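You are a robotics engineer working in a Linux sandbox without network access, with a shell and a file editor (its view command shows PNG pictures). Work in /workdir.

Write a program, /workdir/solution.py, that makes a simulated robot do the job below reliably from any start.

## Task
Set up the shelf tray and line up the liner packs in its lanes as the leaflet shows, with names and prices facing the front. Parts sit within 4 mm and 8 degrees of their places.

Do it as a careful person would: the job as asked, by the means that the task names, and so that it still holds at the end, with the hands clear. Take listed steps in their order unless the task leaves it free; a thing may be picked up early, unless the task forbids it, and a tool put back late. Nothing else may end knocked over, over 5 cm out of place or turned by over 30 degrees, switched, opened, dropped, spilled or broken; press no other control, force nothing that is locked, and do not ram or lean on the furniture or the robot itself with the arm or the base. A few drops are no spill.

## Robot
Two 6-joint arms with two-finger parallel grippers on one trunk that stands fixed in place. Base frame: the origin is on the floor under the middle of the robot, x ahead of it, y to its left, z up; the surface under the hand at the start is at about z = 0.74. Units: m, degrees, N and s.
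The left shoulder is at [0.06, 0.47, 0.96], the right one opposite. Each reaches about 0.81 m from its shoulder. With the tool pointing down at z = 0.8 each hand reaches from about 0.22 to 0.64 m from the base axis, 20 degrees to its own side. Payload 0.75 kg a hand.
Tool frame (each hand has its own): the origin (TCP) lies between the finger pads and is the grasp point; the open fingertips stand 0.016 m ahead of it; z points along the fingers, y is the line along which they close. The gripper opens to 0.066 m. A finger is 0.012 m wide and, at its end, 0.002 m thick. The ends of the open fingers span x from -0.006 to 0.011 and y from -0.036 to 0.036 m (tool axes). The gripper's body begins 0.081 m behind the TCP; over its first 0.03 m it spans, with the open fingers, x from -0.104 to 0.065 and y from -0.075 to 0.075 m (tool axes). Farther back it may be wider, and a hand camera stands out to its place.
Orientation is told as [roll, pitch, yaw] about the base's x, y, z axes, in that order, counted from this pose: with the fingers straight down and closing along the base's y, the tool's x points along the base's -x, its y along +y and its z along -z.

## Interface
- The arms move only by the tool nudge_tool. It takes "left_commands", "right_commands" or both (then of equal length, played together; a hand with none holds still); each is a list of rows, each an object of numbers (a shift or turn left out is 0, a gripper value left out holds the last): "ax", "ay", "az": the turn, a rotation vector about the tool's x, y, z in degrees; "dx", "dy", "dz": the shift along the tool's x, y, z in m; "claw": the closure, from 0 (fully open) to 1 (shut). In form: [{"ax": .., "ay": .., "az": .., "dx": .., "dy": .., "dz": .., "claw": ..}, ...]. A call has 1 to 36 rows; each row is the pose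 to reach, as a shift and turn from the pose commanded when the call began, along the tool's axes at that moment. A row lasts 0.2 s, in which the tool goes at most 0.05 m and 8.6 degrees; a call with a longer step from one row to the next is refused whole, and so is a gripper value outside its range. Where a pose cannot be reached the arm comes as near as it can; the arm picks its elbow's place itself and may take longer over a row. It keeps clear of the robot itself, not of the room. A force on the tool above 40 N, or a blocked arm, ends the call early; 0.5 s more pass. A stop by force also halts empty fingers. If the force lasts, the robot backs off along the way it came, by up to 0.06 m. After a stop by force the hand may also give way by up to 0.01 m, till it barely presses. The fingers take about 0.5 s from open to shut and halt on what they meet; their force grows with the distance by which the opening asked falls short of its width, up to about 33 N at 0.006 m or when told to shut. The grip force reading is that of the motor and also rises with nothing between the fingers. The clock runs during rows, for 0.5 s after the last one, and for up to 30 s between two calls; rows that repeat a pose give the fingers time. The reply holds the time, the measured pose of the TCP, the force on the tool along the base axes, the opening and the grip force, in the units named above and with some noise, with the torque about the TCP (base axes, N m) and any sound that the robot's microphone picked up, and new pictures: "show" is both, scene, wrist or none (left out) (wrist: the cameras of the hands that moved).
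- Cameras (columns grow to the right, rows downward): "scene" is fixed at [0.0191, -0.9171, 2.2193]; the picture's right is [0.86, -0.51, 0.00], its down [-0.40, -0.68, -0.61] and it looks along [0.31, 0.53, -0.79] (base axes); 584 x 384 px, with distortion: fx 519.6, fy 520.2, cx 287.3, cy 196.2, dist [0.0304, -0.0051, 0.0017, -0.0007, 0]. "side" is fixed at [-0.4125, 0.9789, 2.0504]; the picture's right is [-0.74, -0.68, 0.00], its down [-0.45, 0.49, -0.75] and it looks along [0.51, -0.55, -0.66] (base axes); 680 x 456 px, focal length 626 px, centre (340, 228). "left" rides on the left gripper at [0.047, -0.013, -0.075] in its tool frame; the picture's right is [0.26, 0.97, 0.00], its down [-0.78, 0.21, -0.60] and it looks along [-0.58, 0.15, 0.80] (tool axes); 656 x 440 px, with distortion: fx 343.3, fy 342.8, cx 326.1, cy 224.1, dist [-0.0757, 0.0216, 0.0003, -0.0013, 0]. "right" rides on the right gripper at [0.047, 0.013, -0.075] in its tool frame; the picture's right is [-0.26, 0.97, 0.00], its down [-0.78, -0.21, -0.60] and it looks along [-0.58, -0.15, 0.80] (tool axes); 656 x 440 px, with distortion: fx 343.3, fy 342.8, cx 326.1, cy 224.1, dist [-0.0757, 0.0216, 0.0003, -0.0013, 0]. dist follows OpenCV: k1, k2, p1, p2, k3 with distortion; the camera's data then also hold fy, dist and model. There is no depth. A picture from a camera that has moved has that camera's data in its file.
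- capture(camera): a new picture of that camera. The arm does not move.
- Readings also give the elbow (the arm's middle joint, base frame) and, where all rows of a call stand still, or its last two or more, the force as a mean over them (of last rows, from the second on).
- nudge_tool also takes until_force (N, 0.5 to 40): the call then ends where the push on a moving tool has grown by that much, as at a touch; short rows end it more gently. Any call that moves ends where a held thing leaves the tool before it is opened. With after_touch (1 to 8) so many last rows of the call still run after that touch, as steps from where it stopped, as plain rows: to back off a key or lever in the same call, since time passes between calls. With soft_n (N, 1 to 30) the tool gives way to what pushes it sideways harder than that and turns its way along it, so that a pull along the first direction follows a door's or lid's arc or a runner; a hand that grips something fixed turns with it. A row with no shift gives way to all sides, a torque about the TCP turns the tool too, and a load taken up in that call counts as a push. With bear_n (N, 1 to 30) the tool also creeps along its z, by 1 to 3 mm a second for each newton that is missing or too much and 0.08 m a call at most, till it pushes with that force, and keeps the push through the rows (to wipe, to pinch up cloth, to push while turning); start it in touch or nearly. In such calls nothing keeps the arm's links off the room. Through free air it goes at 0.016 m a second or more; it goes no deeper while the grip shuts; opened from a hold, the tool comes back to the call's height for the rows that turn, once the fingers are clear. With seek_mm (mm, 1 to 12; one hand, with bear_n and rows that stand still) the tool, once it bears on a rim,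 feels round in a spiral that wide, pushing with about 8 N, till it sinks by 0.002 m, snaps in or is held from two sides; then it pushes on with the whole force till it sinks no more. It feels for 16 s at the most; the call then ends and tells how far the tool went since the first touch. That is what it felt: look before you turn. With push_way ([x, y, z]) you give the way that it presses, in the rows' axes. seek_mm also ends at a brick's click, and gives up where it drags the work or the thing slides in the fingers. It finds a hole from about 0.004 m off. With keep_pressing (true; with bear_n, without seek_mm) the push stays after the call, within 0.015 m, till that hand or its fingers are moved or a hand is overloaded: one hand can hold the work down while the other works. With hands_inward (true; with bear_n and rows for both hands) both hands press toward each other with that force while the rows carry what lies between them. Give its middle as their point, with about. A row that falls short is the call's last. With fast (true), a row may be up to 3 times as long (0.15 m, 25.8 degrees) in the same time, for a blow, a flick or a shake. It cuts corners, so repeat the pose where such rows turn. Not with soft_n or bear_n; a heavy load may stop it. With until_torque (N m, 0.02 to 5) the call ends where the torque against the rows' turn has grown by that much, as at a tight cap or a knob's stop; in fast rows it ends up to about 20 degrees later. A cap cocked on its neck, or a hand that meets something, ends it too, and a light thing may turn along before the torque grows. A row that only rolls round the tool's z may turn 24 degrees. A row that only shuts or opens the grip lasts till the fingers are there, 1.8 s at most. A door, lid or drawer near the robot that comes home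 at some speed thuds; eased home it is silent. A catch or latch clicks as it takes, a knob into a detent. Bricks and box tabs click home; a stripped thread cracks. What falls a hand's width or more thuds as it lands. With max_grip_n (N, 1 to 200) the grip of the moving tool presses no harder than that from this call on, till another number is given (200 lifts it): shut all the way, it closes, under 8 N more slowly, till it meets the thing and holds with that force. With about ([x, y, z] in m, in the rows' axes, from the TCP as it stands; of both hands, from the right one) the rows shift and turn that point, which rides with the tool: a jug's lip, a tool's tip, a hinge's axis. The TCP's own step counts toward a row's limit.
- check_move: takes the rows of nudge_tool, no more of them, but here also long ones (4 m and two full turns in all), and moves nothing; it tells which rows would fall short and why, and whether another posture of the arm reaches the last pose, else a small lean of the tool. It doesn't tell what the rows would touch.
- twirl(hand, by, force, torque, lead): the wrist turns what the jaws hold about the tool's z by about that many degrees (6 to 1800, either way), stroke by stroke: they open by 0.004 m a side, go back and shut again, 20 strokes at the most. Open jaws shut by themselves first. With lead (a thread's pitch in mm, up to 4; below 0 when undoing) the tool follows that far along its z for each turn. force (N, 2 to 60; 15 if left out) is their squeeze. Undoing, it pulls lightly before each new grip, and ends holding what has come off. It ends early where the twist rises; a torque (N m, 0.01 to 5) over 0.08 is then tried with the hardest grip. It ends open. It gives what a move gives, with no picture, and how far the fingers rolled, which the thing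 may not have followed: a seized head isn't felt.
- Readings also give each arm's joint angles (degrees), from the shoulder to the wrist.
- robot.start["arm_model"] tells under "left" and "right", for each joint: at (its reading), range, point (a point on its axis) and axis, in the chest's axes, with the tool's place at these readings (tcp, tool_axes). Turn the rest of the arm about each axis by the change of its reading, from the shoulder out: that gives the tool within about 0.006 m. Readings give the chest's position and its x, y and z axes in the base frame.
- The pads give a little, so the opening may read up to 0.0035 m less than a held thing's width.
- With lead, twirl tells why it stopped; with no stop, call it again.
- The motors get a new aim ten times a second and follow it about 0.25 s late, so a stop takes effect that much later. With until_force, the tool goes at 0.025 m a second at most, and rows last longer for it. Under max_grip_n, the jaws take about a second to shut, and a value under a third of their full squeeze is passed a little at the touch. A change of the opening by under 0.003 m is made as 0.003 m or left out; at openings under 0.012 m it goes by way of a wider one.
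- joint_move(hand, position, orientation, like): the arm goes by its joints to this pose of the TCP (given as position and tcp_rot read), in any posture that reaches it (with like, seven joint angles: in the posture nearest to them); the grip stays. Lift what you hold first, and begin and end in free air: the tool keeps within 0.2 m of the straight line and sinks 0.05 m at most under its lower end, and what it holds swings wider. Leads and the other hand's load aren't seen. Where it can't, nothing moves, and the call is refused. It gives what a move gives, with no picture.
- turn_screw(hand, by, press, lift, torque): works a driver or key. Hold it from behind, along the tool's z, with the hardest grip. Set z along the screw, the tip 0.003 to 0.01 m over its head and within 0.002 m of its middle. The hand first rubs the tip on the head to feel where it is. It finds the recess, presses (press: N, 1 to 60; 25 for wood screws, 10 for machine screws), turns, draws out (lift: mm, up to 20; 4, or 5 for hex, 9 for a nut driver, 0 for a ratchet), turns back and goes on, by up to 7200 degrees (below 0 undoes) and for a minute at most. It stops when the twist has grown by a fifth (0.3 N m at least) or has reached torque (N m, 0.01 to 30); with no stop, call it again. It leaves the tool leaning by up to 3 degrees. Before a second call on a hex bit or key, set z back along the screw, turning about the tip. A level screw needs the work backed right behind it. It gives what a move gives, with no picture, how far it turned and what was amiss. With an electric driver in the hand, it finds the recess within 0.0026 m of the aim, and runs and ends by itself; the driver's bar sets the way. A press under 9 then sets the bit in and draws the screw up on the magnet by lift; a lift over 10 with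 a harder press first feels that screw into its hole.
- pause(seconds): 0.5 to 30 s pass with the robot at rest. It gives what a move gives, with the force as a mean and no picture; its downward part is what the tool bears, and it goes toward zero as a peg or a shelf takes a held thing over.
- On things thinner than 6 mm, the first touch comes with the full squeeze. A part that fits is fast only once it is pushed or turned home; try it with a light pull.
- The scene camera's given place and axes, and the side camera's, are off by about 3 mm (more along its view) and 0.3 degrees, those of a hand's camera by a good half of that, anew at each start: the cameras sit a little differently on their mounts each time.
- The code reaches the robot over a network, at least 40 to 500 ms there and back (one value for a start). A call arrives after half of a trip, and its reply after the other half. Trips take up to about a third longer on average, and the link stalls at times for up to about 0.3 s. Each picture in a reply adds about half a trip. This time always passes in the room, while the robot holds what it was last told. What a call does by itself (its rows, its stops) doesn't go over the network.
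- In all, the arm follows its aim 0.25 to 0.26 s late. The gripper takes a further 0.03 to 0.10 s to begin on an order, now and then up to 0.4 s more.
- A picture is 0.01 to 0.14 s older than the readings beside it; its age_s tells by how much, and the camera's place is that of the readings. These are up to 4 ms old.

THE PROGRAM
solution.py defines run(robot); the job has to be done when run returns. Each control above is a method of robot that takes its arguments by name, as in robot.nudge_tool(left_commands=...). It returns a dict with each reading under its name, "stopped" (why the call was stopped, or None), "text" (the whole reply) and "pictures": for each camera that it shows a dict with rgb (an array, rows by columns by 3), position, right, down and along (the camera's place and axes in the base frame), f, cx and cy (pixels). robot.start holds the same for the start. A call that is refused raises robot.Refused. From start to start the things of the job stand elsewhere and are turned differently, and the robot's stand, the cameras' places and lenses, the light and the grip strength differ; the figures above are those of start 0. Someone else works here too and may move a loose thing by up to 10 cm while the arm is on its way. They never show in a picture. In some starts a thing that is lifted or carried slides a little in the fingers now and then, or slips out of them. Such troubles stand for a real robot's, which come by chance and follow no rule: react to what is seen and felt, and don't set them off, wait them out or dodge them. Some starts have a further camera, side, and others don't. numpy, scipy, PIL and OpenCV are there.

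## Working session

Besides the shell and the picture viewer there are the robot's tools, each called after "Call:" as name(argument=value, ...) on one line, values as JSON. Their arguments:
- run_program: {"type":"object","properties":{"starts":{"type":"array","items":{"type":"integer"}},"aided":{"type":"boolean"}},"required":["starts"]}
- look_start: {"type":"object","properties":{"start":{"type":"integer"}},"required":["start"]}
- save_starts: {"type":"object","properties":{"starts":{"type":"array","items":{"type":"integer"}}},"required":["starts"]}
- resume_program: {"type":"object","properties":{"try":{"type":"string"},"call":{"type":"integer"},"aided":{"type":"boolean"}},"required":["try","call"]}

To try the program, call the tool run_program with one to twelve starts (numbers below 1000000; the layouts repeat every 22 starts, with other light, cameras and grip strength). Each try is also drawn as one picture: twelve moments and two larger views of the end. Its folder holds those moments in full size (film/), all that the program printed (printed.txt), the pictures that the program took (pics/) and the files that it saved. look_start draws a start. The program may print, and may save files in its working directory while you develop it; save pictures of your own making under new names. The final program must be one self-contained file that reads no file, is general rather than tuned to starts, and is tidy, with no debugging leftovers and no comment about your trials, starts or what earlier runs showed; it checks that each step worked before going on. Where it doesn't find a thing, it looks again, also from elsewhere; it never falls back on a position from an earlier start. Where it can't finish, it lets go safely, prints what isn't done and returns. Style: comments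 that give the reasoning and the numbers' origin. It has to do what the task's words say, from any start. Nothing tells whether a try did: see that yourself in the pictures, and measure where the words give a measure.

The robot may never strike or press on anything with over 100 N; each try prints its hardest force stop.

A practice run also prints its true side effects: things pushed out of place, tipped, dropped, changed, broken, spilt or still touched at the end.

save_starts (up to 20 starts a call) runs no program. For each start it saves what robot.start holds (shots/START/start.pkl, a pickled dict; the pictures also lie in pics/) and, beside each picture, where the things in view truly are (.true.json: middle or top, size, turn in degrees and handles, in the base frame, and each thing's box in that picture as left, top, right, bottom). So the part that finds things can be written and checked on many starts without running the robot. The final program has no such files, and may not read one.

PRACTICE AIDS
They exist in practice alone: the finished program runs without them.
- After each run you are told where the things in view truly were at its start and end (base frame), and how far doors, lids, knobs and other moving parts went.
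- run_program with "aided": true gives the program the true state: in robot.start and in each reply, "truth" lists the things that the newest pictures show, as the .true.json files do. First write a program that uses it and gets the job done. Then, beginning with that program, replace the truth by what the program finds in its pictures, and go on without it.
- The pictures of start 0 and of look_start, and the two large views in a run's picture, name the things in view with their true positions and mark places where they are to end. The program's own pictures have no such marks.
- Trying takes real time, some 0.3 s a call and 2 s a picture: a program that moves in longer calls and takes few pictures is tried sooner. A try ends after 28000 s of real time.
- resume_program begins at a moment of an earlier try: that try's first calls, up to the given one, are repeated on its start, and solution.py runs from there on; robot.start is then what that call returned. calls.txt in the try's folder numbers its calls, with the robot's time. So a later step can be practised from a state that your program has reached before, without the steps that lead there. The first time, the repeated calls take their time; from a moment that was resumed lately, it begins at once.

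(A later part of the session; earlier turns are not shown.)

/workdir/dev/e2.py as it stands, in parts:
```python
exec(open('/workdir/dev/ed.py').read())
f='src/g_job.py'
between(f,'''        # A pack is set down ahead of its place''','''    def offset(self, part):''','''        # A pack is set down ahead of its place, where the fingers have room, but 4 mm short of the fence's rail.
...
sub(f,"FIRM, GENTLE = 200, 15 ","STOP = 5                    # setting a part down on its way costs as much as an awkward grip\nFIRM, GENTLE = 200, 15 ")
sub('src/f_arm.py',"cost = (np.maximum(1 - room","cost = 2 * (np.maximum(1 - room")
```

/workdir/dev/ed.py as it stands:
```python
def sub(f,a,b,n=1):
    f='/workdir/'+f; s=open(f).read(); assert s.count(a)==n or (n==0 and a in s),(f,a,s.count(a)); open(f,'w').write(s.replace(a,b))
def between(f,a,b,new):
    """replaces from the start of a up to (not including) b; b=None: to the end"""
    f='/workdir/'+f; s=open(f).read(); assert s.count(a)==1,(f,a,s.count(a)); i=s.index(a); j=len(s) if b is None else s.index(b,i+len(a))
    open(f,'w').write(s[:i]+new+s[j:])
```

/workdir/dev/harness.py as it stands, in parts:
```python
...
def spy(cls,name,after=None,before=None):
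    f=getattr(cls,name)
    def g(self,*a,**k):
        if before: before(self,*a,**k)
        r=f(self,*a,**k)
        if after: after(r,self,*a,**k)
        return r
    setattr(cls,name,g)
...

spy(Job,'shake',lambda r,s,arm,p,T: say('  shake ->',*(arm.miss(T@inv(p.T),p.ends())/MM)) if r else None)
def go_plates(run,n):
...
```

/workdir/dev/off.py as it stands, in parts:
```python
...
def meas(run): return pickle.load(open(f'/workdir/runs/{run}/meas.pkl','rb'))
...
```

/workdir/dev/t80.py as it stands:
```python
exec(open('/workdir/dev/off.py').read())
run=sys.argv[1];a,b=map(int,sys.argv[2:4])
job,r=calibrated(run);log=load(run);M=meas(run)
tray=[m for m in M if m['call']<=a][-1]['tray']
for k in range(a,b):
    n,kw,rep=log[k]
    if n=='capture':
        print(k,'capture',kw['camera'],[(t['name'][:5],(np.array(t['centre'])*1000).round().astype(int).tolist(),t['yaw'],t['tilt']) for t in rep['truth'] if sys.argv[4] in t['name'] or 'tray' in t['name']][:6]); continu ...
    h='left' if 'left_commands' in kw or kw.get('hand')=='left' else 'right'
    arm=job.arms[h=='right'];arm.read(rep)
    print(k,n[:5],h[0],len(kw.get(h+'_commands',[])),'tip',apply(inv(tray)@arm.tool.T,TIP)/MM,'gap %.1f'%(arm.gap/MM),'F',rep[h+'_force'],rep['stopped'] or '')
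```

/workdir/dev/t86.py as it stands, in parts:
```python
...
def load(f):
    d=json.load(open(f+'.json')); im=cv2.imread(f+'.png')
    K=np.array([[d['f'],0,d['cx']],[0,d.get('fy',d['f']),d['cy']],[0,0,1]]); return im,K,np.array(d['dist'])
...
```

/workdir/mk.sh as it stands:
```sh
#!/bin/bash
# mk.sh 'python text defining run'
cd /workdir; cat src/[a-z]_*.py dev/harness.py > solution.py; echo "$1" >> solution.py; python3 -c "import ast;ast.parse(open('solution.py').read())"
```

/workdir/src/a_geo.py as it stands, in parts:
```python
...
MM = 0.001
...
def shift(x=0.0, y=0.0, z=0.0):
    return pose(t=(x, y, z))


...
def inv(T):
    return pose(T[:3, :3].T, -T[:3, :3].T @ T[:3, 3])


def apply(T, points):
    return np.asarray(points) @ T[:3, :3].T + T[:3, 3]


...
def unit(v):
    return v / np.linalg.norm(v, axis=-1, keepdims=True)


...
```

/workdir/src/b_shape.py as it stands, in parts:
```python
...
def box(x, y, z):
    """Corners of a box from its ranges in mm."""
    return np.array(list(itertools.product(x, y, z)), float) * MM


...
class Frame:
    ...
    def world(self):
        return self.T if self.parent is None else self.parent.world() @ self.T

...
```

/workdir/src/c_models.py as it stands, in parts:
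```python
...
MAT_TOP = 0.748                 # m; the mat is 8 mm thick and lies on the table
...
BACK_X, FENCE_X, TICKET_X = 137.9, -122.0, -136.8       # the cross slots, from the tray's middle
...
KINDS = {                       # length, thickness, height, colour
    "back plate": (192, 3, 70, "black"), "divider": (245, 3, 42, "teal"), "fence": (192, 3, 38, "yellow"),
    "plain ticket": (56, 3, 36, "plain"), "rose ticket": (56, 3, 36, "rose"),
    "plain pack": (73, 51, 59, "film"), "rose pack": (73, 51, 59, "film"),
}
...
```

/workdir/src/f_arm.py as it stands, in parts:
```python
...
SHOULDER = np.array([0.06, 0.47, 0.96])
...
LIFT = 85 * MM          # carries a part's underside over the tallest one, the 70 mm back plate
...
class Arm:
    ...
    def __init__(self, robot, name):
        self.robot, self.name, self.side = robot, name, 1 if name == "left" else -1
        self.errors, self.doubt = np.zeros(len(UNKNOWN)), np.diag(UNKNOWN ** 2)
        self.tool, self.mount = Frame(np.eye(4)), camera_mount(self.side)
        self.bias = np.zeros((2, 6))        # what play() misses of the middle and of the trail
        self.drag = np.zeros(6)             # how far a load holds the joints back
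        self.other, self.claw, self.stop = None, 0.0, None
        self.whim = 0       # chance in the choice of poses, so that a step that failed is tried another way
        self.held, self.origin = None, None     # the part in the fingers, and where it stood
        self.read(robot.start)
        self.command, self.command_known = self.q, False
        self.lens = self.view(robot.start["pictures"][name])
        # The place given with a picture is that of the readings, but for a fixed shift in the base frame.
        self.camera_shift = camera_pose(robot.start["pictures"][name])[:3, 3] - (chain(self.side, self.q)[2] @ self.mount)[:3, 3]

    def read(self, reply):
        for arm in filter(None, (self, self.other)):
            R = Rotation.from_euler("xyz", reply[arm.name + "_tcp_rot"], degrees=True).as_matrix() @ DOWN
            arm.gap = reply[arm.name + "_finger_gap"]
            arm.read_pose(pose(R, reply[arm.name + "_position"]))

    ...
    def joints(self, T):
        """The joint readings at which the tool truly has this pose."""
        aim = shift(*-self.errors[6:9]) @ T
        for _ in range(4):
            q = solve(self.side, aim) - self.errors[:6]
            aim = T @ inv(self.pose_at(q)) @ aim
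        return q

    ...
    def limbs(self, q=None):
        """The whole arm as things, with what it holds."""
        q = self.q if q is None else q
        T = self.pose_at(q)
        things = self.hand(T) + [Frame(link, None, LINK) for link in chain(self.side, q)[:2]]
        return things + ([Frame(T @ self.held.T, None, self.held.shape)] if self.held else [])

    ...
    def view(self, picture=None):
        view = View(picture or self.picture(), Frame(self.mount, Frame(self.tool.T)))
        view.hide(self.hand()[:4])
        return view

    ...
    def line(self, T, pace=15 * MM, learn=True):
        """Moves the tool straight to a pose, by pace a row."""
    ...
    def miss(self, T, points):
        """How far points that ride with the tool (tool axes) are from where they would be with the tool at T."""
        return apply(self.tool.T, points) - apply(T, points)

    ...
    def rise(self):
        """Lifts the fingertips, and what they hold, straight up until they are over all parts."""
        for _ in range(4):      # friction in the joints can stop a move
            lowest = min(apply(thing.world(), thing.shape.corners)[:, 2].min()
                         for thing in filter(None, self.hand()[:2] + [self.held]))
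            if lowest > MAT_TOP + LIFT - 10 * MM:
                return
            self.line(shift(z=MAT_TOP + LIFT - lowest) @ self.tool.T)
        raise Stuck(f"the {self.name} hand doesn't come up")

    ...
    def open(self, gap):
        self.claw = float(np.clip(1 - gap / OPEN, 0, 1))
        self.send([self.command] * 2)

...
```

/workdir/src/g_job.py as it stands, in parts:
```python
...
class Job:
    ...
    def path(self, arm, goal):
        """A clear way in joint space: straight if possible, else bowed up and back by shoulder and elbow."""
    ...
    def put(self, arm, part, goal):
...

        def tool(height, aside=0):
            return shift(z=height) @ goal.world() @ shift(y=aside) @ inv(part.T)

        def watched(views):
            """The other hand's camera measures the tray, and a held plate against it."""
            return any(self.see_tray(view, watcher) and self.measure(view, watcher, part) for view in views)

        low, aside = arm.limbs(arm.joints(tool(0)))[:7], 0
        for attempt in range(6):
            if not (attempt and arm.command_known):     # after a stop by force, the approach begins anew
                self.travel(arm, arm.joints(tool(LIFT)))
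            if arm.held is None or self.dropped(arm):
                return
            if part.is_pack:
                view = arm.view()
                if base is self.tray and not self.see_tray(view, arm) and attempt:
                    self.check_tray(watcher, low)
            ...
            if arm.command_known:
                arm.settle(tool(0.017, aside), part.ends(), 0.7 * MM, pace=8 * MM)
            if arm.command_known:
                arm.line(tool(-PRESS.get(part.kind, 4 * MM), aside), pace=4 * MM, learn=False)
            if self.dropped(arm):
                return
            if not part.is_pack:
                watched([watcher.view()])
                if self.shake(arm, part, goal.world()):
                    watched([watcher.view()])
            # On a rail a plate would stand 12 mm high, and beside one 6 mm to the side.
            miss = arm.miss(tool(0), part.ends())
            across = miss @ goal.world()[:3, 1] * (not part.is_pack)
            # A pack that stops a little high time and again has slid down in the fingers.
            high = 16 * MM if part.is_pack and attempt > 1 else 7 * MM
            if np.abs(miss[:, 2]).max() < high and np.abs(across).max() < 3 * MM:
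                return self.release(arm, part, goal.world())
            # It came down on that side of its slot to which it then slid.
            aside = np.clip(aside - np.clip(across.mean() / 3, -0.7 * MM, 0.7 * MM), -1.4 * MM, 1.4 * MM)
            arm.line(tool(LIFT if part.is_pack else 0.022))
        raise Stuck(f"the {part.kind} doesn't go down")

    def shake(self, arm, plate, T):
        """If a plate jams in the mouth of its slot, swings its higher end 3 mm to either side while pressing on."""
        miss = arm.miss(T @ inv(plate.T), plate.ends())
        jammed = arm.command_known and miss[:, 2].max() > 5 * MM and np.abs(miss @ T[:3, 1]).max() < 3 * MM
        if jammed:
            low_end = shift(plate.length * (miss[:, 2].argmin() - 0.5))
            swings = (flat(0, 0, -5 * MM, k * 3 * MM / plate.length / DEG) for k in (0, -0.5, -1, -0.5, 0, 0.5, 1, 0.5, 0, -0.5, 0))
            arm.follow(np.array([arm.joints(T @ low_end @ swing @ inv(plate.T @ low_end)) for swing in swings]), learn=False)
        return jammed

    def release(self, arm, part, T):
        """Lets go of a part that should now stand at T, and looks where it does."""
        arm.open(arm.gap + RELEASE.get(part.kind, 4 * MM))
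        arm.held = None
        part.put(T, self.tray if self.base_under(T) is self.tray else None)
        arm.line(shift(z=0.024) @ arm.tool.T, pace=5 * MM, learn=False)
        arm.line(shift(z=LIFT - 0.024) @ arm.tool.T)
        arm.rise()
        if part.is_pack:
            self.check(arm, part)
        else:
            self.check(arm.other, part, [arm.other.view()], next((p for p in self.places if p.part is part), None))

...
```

View /workdir/v/a.png

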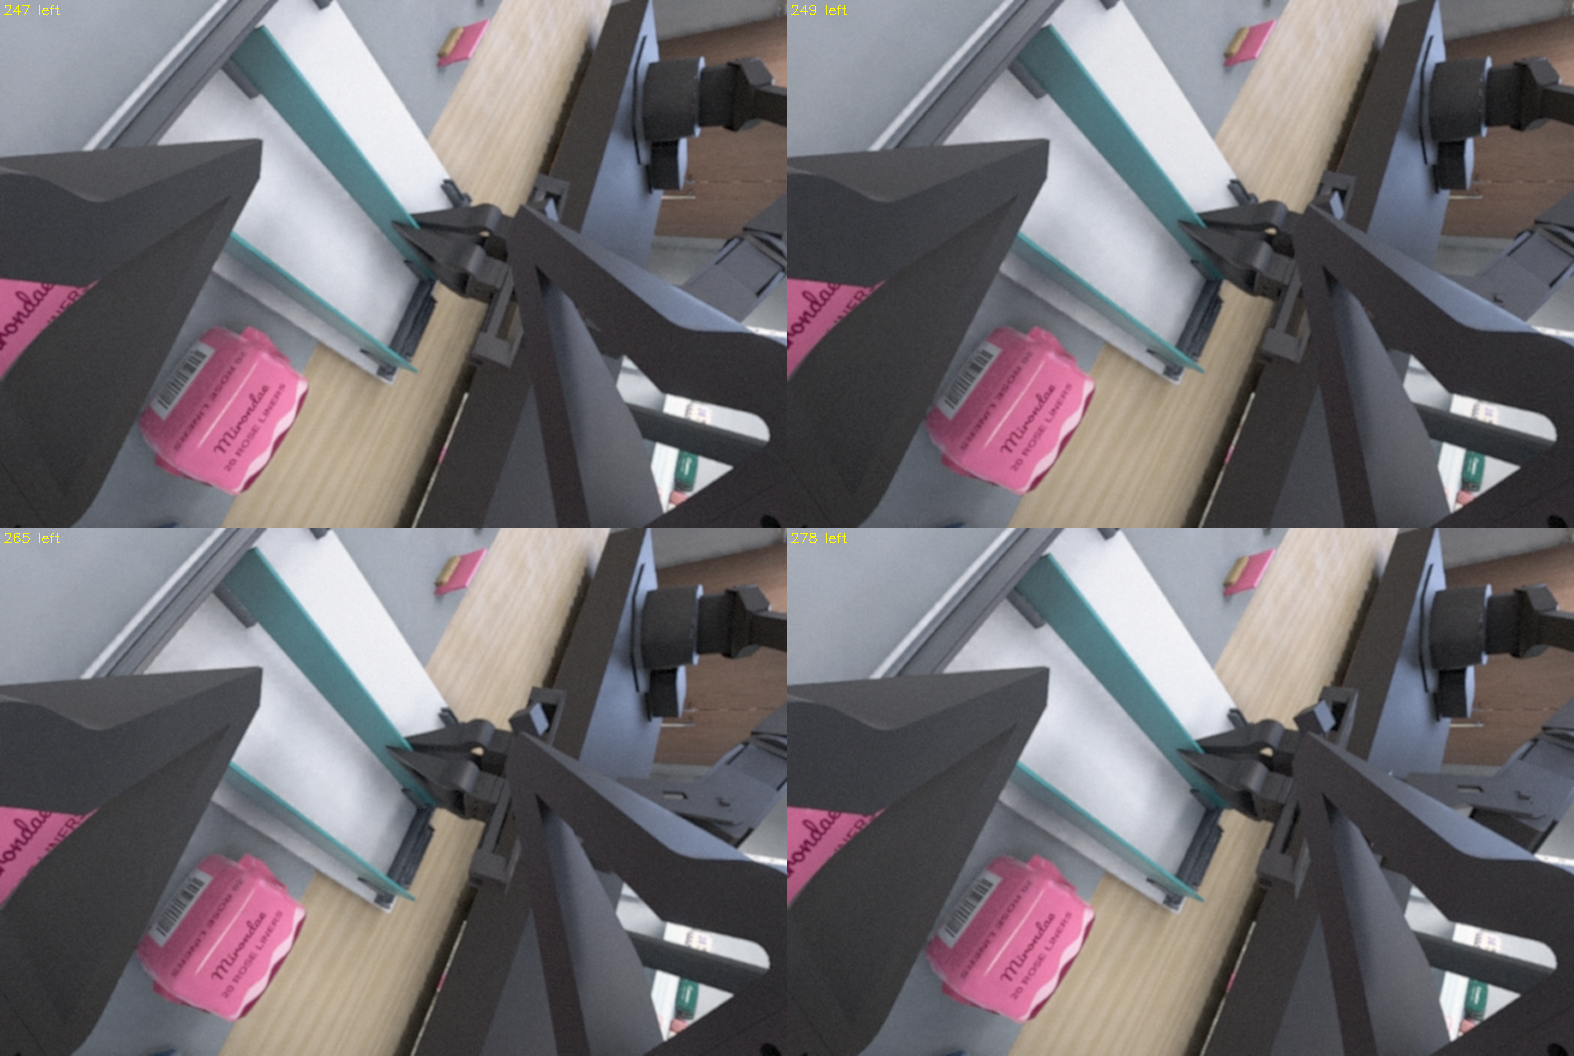

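```bash
cd /workdir && python3 - <<'E'
import pickle,numpy as np
log=pickle.load(open('runs/038_start44/log.pkl','rb'))
for k in (240,247,249,257,259,263,265,276,278,369,373):
    print(k,[(t['name'][:9],(np.array(t['centre'])*1000).round(1).tolist(),t['yaw'],t['tilt']) for t in log[k][2]['truth'] if any(w in t['name'] for w in('tray','back','divider'))])
print(log[247][2]['truth'][0])
E
python3 dev/t80.py 037_start44 236 256 xx | cut -c1-160
```

```text
240 [('lane divi', [438.0, 138.0, 775.0], -90.0, 0), ('lane divi', [440.0, 50.0, 813.0], -90.0, 0), ('lane divi', [588.0, -210.0, 769.0], -90.0, 0), ('tall back', [567.0, 51.0, 789.0], 90.0, 0), ('shelf tra', [430.0, 50.0, 757.0], -90.0, 0)]
247 [('lane divi', [438.0, 138.0, 775.0], -90.0, 0), ('lane divi', [439.0, 51.0, 780.0], -89.0, 2), ('lane divi', [588.0, -210.0, 769.0], -90.0, 0), ('tall back', [567.0, 51.0, 789.0], 90.0, 0), ('shelf tra', [430.0, 50.0, 757.0], -90.0, 0)]
249 [('lane divi', [438.0, 138.0, 775.0], -90.0, 0), ('lane divi', [439.0, 51.0, 780.0], -89.0, 2), ('lane divi', [588.0, -210.0, 769.0], -90.0, 0), ('tall back', [567.0, 51.0, 789.0], 90.0, 0), ('shelf tra', [430.0, 50.0, 757.0], -90.0, 0)]
257 [('lane divi', [438.0, 138.0, 775.0], -90.0, 0), ('lane divi', [441.0, 52.0, 782.0], -89.0, 3), ('lane divi', [588.0, -210.0, 769.0], -90.0, 0), ('tall back', [567.0, 51.0, 789.0], 90.0, 0), ('shelf tra', [430.0, 50.0, 757.0], -90.0, 0)]
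259 [('lane divi', [438.0, 138.0, 775.0], -90.0, 0), ('lane divi', [441.0, 53.0, 781.0], -88.0, 3), ('lane divi', [588.0, -210.0, 769.0], -90.0, 0), ('tall back', [567.0, 51.0, 789.0], 90.0, 0), ('shelf tra', [430.0, 51.0, 757.0], -90.0, 0)]
263 [('lane divi', [438.0, 138.0, 775.0], -90.0, 0), ('lane divi', [442.0, 52.0, 781.0], -89.0, 3), ('lane divi', [588.0, -210.0, 769.0], -90.0, 0), ('tall back', [567.0, 51.0, 789.0], 90.0, 0), ('shelf tra', [430.0, 51.0, 757.0], -90.0, 0)]
265 [('lane divi', [438.0, 138.0, 775.0], -90.0, 0), ('lane divi', [443.0, 52.0, 781.0], -89.0, 3), ('lane divi', [588.0, -210.0, 769.0], -90.0, 0), ('tall back', [568.0, 51.0, 789.0], 90.0, 2), ('shelf tra', [430.0, 51.0, 757.0], -90.0, 0)]
276 [('lane divi', [438.0, 139.0, 775.0], -90.0, 0), ('lane divi', [439.0, 51.0, 780.0], -90.0, 2), ('lane divi', [588.0, -210.0, 769.0], -90.0, 0), ('tall back', [567.0, 51.0, 789.0], 90.0, 0), ('shelf tra', [430.0, 51.0, 757.0], -90.0, 0)]
278 [('lane divi', [438.0, 139.0, 775.0], -90.0, 0), ('lane divi', [440.0, 51.0, 781.0], -90.0, 2), ('lane divi', [588.0, -210.0, 769.0], -90.0, 0), ('tall back', [567.0, 51.0, 789.0], 90.0, 0), ('shelf tra', [431.0, 51.0, 757.0], -90.0, 0)]
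369 [('lane divi', [439.0, 139.0, 775.0], -90.0, 0), ('lane divi', [443.0, 84.0, 762.0], -179.0, 90), ('lane divi', [439.0, 51.0, 775.0], -90.0, 1), ('tall back', [570.0, 51.0, 789.0], 90.0, 5), ('shelf tra', [431.0, 51.0, 757.0], -90.0, 0)]
373 [('lane divi', [439.0, 139.0, 775.0], -90.0, 0), ('lane divi', [443.0, 84.0, 762.0], -179.0, 90), ('lane divi', [439.0, 51.0, 775.0], -90.0, 0), ('tall back', [570.0, 51.0, 789.0], 90.0, 5), ('shelf tra', [431.0, 51.0, 757.0], -90.0, 0)]
{'name': 'lane divider', 'centre': [0.438, 0.138, 0.775], 'size': [0.003, 0.245, 0.042], 'yaw': -90.0, 'tilt': 0, 'foot_top_z': [0.754, 0.796]}
236 nudge r 14 tip [-28.7  -0.2 112.2] gap 1.8 F [-7.7, -15.9, -3.7] 
237 nudge r 8 tip [-28.3   0.8  67.7] gap 1.8 F [-5.2, -9.8, -0.6] 
238 nudge l 2 tip [-127.8  449.8  267.2] gap 66.0 F [3.6, -0.7, 3.2] 
239 nudge l 34 tip [105.5  86.8 173.5] gap 66.0 F [-4.7, 0.4, -2.3] 
240 capture left [('shelf', [430, 50, 757], -90.0, 0)]
241 nudge r 7 tip [-27.4   0.9  45.6] gap 1.8 F [1.5, 3.3, -1.6] 
242 nudge r 11 tip [-27.4   1.6  31.5] gap 1.8 F [3.5, 12.8, 8.9] 
243 capture left [('shelf', [430, 50, 757], -90.0, 0)]
244 nudge r 6 tip [-28.9   1.6  51. ] gap 1.8 F [-6.9, -11.4, -1.8] 
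245 nudge r 5 tip [-28.3   1.6  46.1] gap 1.8 F [-8.5, -17.6, -1.8] 
246 nudge r 5 tip [-27.1   1.2  45.7] gap 1.8 F [-4.2, -9.3, -2.3] 
247 nudge r 11 tip [-27.9   1.4  30.8] gap 1.8 F [-4.7, -6.0, 8.6] 
248 capture left [('shelf', [430, 50, 757], -90.0, 0)]
249 nudge r 6 tip [-28.4   1.4  47.8] gap 1.8 F [6.7, 15.0, -1.8] 
250 nudge r 5 tip [-28.    2.1  44.8] gap 1.8 F [-3.1, -8.0, -2.8] 
251 nudge r 5 tip [-26.7   0.7  47. ] gap 1.8 F [-7.5, -17.8, -1.5] 
252 nudge r 5 tip [-27.4   1.7  46. ] gap 1.8 F [7.4, 15.1, -1.1] 
253 nudge r 11 tip [-28.3   1.5  30.4] gap 1.8 F [-15.8, -27.7, 7.5] 
254 capture left [('shelf', [430, 50, 757], -90.0, 0)]
255 nudge r 6 tip [-27.1   1.8  49.5] gap 1.8 F [3.1, 6.5, -2.5] 
```

```bash
cd /workdir && cat > dev/t92.py <<'E'
exec(open('/workdir/dev/off.py').read())
import sys,glob,collections
S=collections.defaultdict(list)
for d in sum([sorted(glob.glob(f'/workdir/runs/{a}*/meas.pkl')) for a in sys.argv[1:]],[]):
    run=d.split('/')[3]; M=meas(run); last=None
    for m in M:
        if m['part'] is None: continue
        kind,T,tag,_=m['before']['parts'][m['part']]
        if 'pack' in kind: continue
        if tag not in (0,1): last=None; continue
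        L=KINDS[kind][0]; W=inv(m['tray'])@m['T']
        e=apply(W,box((-L/2,L/2),(0,),(0,)))/MM
        if e[:,2].mean()>24 or abs(e[:,1].mean())>110: continue
        first=last is None; last=1
        if kind=='divider': ax,c=0,np.array([7.95,round(e[:,1].mean()/88.4)*88.4])
        elif 'ticket' in kind: ax,c=1,np.array([TICKET_X,np.sign(e[:,1].mean())*44.2])
        else: ax,c=1,np.array([BACK_X if e[:,0].mean()>0 else FENCE_X,0])
        e=e[np.argsort(e[:,ax])]; off=e[:,:2].mean(0)-c
        S[(kind.split()[-1],'LR'[tag],int(c[0]),int(c[1]))].append((first,off[ax],e[0,1-ax]-c[1-ax],e[1,1-ax]-c[1-ax],e[0,2]-5.5,e[1,2]-5.5))
for k,v in sorted(S.items()):
    v=np.array(v); bad=(v[:,4:].max(1)>5.5)|(np.abs(v[:,2:4]).max(1)>3); f=v[:,0]>0
    print(k,'first',f.sum(),'bad',(bad&f).sum(),'later',(~f).sum(),'bad',(bad&~f).sum(),'| good mean',v[~bad,1:].mean(0),'sd',v[~bad,1:].std(0))
    for x in v[bad&f]: print('        ',x[1:])
E
python3 dev/t92.py 030 031 032 037
```

```text
('divider', 'L', 7, 88) first 33 bad 5 later 10 bad 5 | good mean [ 1.  -0.3 -0.3  0.4  0.9] sd [0.4 0.7 0.6 0.8 0.6]
         [ 3.9  0.2 -4.1  1.8 10.9]
         [ 2.3 -0.8 -0.4  1.1  9.8]
         [ 1.9 -0.7  0.   0.8 10. ]
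         [ 0.9  0.9 -1.3 -0.6 11.3]
         [ 0.4 -0.1  0.5 -0.7  7.6]
('divider', 'R', 7, -88) first 52 bad 2 later 5 bad 3 | good mean [0.6 0.1 0.2 0.1 0.5] sd [0.5 0.6 0.5 0.6 0.6]
         [ 1.1  0.4 -0.5  1.   7.6]
         [ 0.6  0.2  0.3 -0.2  8.8]
('divider', 'R', 7, 0) first 56 bad 10 later 28 bad 23 | good mean [ 0.3  0.2  0.   0.2 -0.2] sd [0.5 0.6 0.7 0.7 0.8]
         [ 2.1 -0.5 -1.   1.1  9.6]
         [ 1.5 -1.1 -1.8  0.   7.8]
         [-4.5 -3.4 -3.9 15.9 13.2]
         [ 0.5  3.8  6.1 12.8  0.2]
         [-1.6  5.   5.2 -0.1  0.1]
         [-0.6  5.   5.5 -0.1  0.1]
         [ 1.3 -0.2  0.  -0.3  7.5]
         [-0.7 -0.1 -0.8 -1.   6. ]
         [-0.2  2.3  3.7  4.7  6.1]
         [ 0.9 -0.1  0.4 -0.4  9.5]
('divider', 'R', 7, 88) first 3 bad 1 later 0 bad 0 | good mean [ 0.8  0.7  0.6 -0.3 -0.4] sd [0.4 0.2 0.4 0.3 1. ]
         [-0.4  0.3 -0.3 -0.2  6.3]
('fence', 'R', -122, 0) first 35 bad 2 later 1 bad 0 | good mean [0.3 0.5 0.8 1.3 2. ] sd [0.6 0.3 0.4 1.  1.5]
         [ 4.7  3.7  3.2 12.  15. ]
         [ 1.  -0.2  0.6  2.7  6.1]
('plate', 'L', 137, 0) first 26 bad 2 later 6 bad 4 | good mean [-0.1  1.5  1.   1.1  1.8] sd [0.3 0.5 0.3 0.9 0.8]
         [-0.7  0.3 -0.4 10.3  3.4]
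         [-0.6  0.3 -0.3  9.2  1.6]
('plate', 'R', -122, 0) first 31 bad 3 later 1 bad 0 | good mean [0.7 0.8 0.6 0.1 1.5] sd [0.5 0.5 0.6 1.1 1.5]
         [1.1 0.5 0.2 0.8 6.1]
         [0.  0.9 1.  2.1 6.7]
         [ 2.7  1.3  0.9  0.7 12. ]
('plate', 'R', 137, 0) first 10 bad 3 later 7 bad 4 | good mean [0.3 1.2 1.9 1.7 1.6] sd [0.2 0.2 0.3 0.4 0.6]
         [0.8 1.2 2.4 1.6 9.5]
         [0.4 0.6 1.7 1.4 8.8]
         [-0.1  0.9  2.4  1.4  7.7]
('ticket', 'L', -136, 44) first 25 bad 0 later 0 bad 0 | good mean [-0.9  0.8  0.7  0.7  0.5] sd [0.4 0.4 0.4 0.5 0.5]
('ticket', 'R', -136, -44) first 60 bad 2 later 4 bad 2 | good mean [0.5 0.6 0.6 1.1 1.1] sd [0.8 0.4 0.4 1.2 1.1]
         [0.9 0.4 0.8 7.5 8.2]
         [0.6 0.2 0.4 8.5 9. ]
('ticket', 'R', -136, 44) first 10 bad 2 later 4 bad 2 | good mean [0.6 0.6 0.6 1.  1.3] sd [0.8 0.4 0.4 1.1 1.2]
         [ 1.5  0.5  0.7 11.7 12.6]
         [0.6 0.9 0.9 8.8 9.6]
```

```bash
cd /workdir && python3 - <<'E'
exec(open('dev/ed.py').read())
between('src/g_job.py','    def shake(','    def release(','')
sub('src/g_job.py','''                if self.shake(arm, part, goal.world()):
                    watched([watcher.view()])
''','')
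sub('src/g_job.py','''        def tool(height, aside=0):
            return shift(z=height) @ goal.world() @ shift(y=aside) @ inv(part.T)
''','''        def tool(height, aside=(0, 0)):
            return shift(z=height) @ goal.world() @ shift(*aside) @ inv(part.T)
''')
sub('src/g_job.py','''        low, aside = arm.limbs(arm.joints(tool(0)))[:7], 0
''','''        # Pressing carries the soft arm outward. That helps a plate over its slot's near edge but jams it on the far one.
        inward = 1.2 * MM * unit(apply(inv(goal.world()), arm.shoulder)[:2]) * (not part.is_pack)
        low, aside = arm.limbs(arm.joints(tool(0)))[:7], inward
''')
sub('src/g_job.py','''            # It came down on that side of its slot to which it then slid.
            aside = np.clip(aside - np.clip(across.mean() / 3, -0.7 * MM, 0.7 * MM), -1.4 * MM, 1.4 * MM)
            arm.line(tool(LIFT if part.is_pack else 0.022))
''','''            if not part.is_pack:        # the next aim is away from the end that stayed high and from the side it slid to
                away = np.clip([(miss[1, 2] - miss[0, 2]) / 12, across.mean() / 3], -0.7 * MM, 0.7 * MM)
                aside = np.clip(aside - away, -2 * MM, 2 * MM)
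            arm.line(tool(LIFT if part.is_pack else 0.022))
''')
sub('src/f_arm.py','''        self.errors, self.doubt = np.zeros''','''        self.shoulder = SHOULDER * (1, self.side, 1)
        self.errors, self.doubt = np.zeros''')
sub('src/f_arm.py','''            self.line(shift(z=MAT_TOP + LIFT - lowest) @ self.tool.T)
''','''            up = MAT_TOP + LIFT - lowest
            try:
                self.line(shift(z=up) @ self.tool.T)
            except Stuck:       # at full stretch the hand only rises if it also comes back
                self.line(shift(*up * (Z + unit(self.shoulder - self.tool.T[:3, 3]) / 4)) @ self.tool.T)
''')
s=open('dev/harness.py').read(); a=s.index("spy(Job,'shake'"); b=s.index('\n',a); open('dev/harness.py','w').write(s[:a]+s[b+1:])
E
./mk.sh 'def run(robot): dev_run(robot,go_plates("037_start44",222),replay="037_start44",n=0,bad=1,more=1)'
```

```text
(no output)
```

Call:
resume_program(try="037_start44", call=222, aided=true)

```text
start 44: the program ran to its end; ended at 677 s after 24 calls; force stops 0; side effects: none; picture: runs/039_start44/film.png
truly, at the start (base frame, m): lane divider middle [0.588, -0.11, 0.769], turned -90.0 degrees; lane divider middle [0.588, -0.16, 0.769], turned -90.0 degrees; lane divider middle [0.588, -0.21, 0.769], turned -90.0 degrees; tall back plate middle [0.588, -0.263, 0.783], turned 0.0 degrees; low front fence middle [0.588, -0.32, 0.767], turned 0.0 degrees; plain liner pack middle [0.641, 0.423, 0.778], turned -109.0 degrees; plain liner pack middle [0.658, 0.215, 0.778], turned -86.0 degrees; plain liner pack middle [0.553, 0.32, 0.778], turned -90.0 degrees; plain liner pack middle [0.434, 0.328, 0.778], turned 33.0 degrees; price ticket middle [0.418, -0.26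, 0.766], turned -90.0 degrees; rose liner pack middle [0.658, 0.32, 0.778], turned -96.0 degrees; rose liner pack middle [0.553, 0.425, 0.778], turned -92.0 degrees; rose liner pack middle [0.553, 0.215, 0.778], turned -91.0 degrees; rose liner pack middle [0.448, 0.215, 0.778], turned -96.0 degrees; price ticket middle [0.418, -0.15, 0.766], turned -90.0 degrees; shelf tray middle [0.55, 0.05, 0.757], turned -90.0 degrees
truly, at the end (base frame, m): lane divider middle [0.438, 0.138, 0.775], turned -90.0 degrees; lane divider middle [0.439, 0.051, 0.775], turned -90.0 degrees; lane divider middle [0.588, -0.21, 0.769], turned -90.0 degrees; tall back plate middle [0.567, 0.051, 0.789], turned 90.0 degrees; low front fence middle [0.588, -0.32, 0.767], turned 0.0 degrees; plain liner pack middle [0.641, 0.423, 0.778], turned -109.0 degrees; plain liner pack middle [0.658, 0.215, 0.778], turned -86.0 degrees; plain liner pack middle [0.553, 0.32, 0.778], turned -90.0 degrees; plain liner pack middle [0.434, 0.328, 0.778], turned 33.0 degrees; price ticket middle [0.418, -0.26, 0.766], turned -90.0 degrees; rose liner pack middle [0.658, 0.32, 0.778], turned -96.0 degrees; rose liner pack middle [0.553, 0.425, 0.778], turned -92.0 degrees; rose liner pack middle [0.553, 0.215, 0.778], turned -91.0 degrees; rose liner pack middle [0.448, 0.215, 0.778], turned -96.0 degrees; price ticket middle [0.418, -0.15, 0.766], turned -90.0 degrees; shelf tray middle [0.43, 0.05, 0.757], turned -90.0 degrees
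[222] grasp R divider[581,-174,748,1] tip [-36.8   0.   22. ] tilt 30 lean -0 cam 0.5
[226]    measure r True divider[581,-174,748,0]  true-est [ 7.5 14.1  0. ] yaw -90.0 tilt 0
[232]   picked True gap 1.8
[234]  put at [8.  0.  5.5] tip [-36.8  -0.   22.9] tilt 30 lean 0 cam 0.5
[239]    measure l True divider[431,36,789,1] held true-est [ 8.5 15.  -0.2] yaw -90.0 tilt 0
[242]    measure l True divider[430,36,754,1] held true-est [ 9.  14.   0.1] yaw -90.0 tilt 1
[246]    measure l True divider[431,36,753,1]  true-est [ 8.1 15.1  0.5] yaw -90.0 tilt 0
[246]   released divider[431,36,753,1] true-est [ 8.1 15.1  0.5] yaw -90.0 tilt 0
[246] DONE divider [ 0.5  0.1 -0.4 -0.6 -0.1  0.2] TRUE [1.  1.  0.5] yaw -90.0 tilt 0 t 677.0
calls 246 time 677.0 cpu 2
```

```bash
cd /workdir && python3 - <<'E'
import pickle,numpy as np,cv2,sys,glob
sys.path.insert(0,'/workdir'); from mont import mont
ims=[];L=[]
for run,k0,name in (('020_start3',219,'divider'),('028_start10',96,'back')):
    log=pickle.load(open(f'runs/{run}/log.pkl','rb'))
    for k in range(k0-6,k0+3):
        n,kw,r=log[k]; print(run,k,n,len(kw.get('right_commands',[])),r.get('right_position'),r.get('right_finger_gap'),(r.get('stopped') or '')[:60],r.get('text','')[-120:].replace('\n',' '))
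    seen=set()
    for k in range(k0,len(log)):
        for t in log[k][2].get('truth',[]) if log[k][2].get('pictures') else []:
            if name in t['name'] and t['tilt']>8 and str(t['centre']) not in seen: seen.add(str(t['centre'])); print(k,t)
    print(sorted(glob.glob(f'runs/{run}/film/*'))[-3:])
E
```

```text
020_start3 213 nudge_tool 0 [0.4713, -0.1519, 0.8423] 0.0019  
020_start3 214 capture 0 None None  
020_start3 215 nudge_tool 10 [0.4706, -0.1562, 0.8243] 0.0019  
020_start3 216 nudge_tool 15 [0.4679, -0.1572, 0.8027] 0.0019  
020_start3 217 nudge_tool 5 [0.467, -0.1573, 0.813] 0.0019  
020_start3 218 nudge_tool 9 [0.4637, -0.1646, 0.8105] 0.0019  
020_start3 219 nudge_tool 2 [0.4649, -0.1642, 0.8118] 0.0119  
020_start3 220 nudge_tool 7 [0.4697, -0.166, 0.8768] 0.0119  
020_start3 221 nudge_tool 2 [0.4689, -0.1663, 0.8755] 0.066  
224 {'name': 'lane divider', 'centre': [0.574, -0.178, 0.757], 'size': [0.003, 0.245, 0.042], 'yaw': -90.0, 'tilt': 68, 'foot_top_z': [0.747, 0.766]}
285 {'name': 'lane divider', 'centre': [0.574, -0.179, 0.757], 'size': [0.003, 0.245, 0.042], 'yaw': -90.0, 'tilt': 69, 'foot_top_z': [0.747, 0.766]}
295 {'name': 'lane divider', 'centre': [0.574, -0.179, 0.756], 'size': [0.003, 0.245, 0.042], 'yaw': -90.0, 'tilt': 69, 'foot_top_z': [0.747, 0.765]}
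['runs/020_start3/film/09_1050s.png', 'runs/020_start3/film/10_1233s.png', 'runs/020_start3/film/11_1417s.png']
028_start10 90 nudge_tool 2 [0.564, -0.2652, 0.8926] 0.0243  
028_start10 91 nudge_tool 8 [0.5638, -0.2651, 0.8424] 0.0243  
028_start10 92 nudge_tool 9 [0.564, -0.2651, 0.8081] 0.0243  
028_start10 93 nudge_tool 4 [0.564, -0.2652, 0.8082] 0.0018  
028_start10 94 nudge_tool 8 [0.5635, -0.2654, 0.8268] 0.0018  
028_start10 95 nudge_tool 9 [0.5632, -0.2658, 0.8899] 0.0018  
028_start10 96 nudge_tool 22 [0.497, -0.1436, 0.8931] 0.0 stopped in row 8 (right hand): the held thing left the tool; .0]] heard: thud stopped in row 8 (right hand): the held thing left the tool; the commanded pose is now the measured one
028_start10 97 nudge_tool 2 [0.497, -0.1436, 0.8932] 0.066  
028_start10 98 joint_move 0 [0.4966, -0.1439, 0.8933] 0.066  
100 {'name': 'tall back plate', 'centre': [0.542, -0.273, 0.76], 'size': [0.192, 0.003, 0.07], 'yaw': 8.0, 'tilt': 102, 'foot_top_z': [0.748, 0.772]}
['runs/028_start10/film/09_528s.png', 'runs/028_start10/film/10_655s.png', 'runs/028_start10/film/11_779s.png']
```

```bash
cd /workdir && cp -r src old/src_040 && ./mk.sh 'def run(robot): dev_run(robot,main,bad=1,file=1)' && df -h /workdir | tail -1 && du -sh runs
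```

```text
/dev/vda        252G   12G   70G  15% /
10G	runs
```

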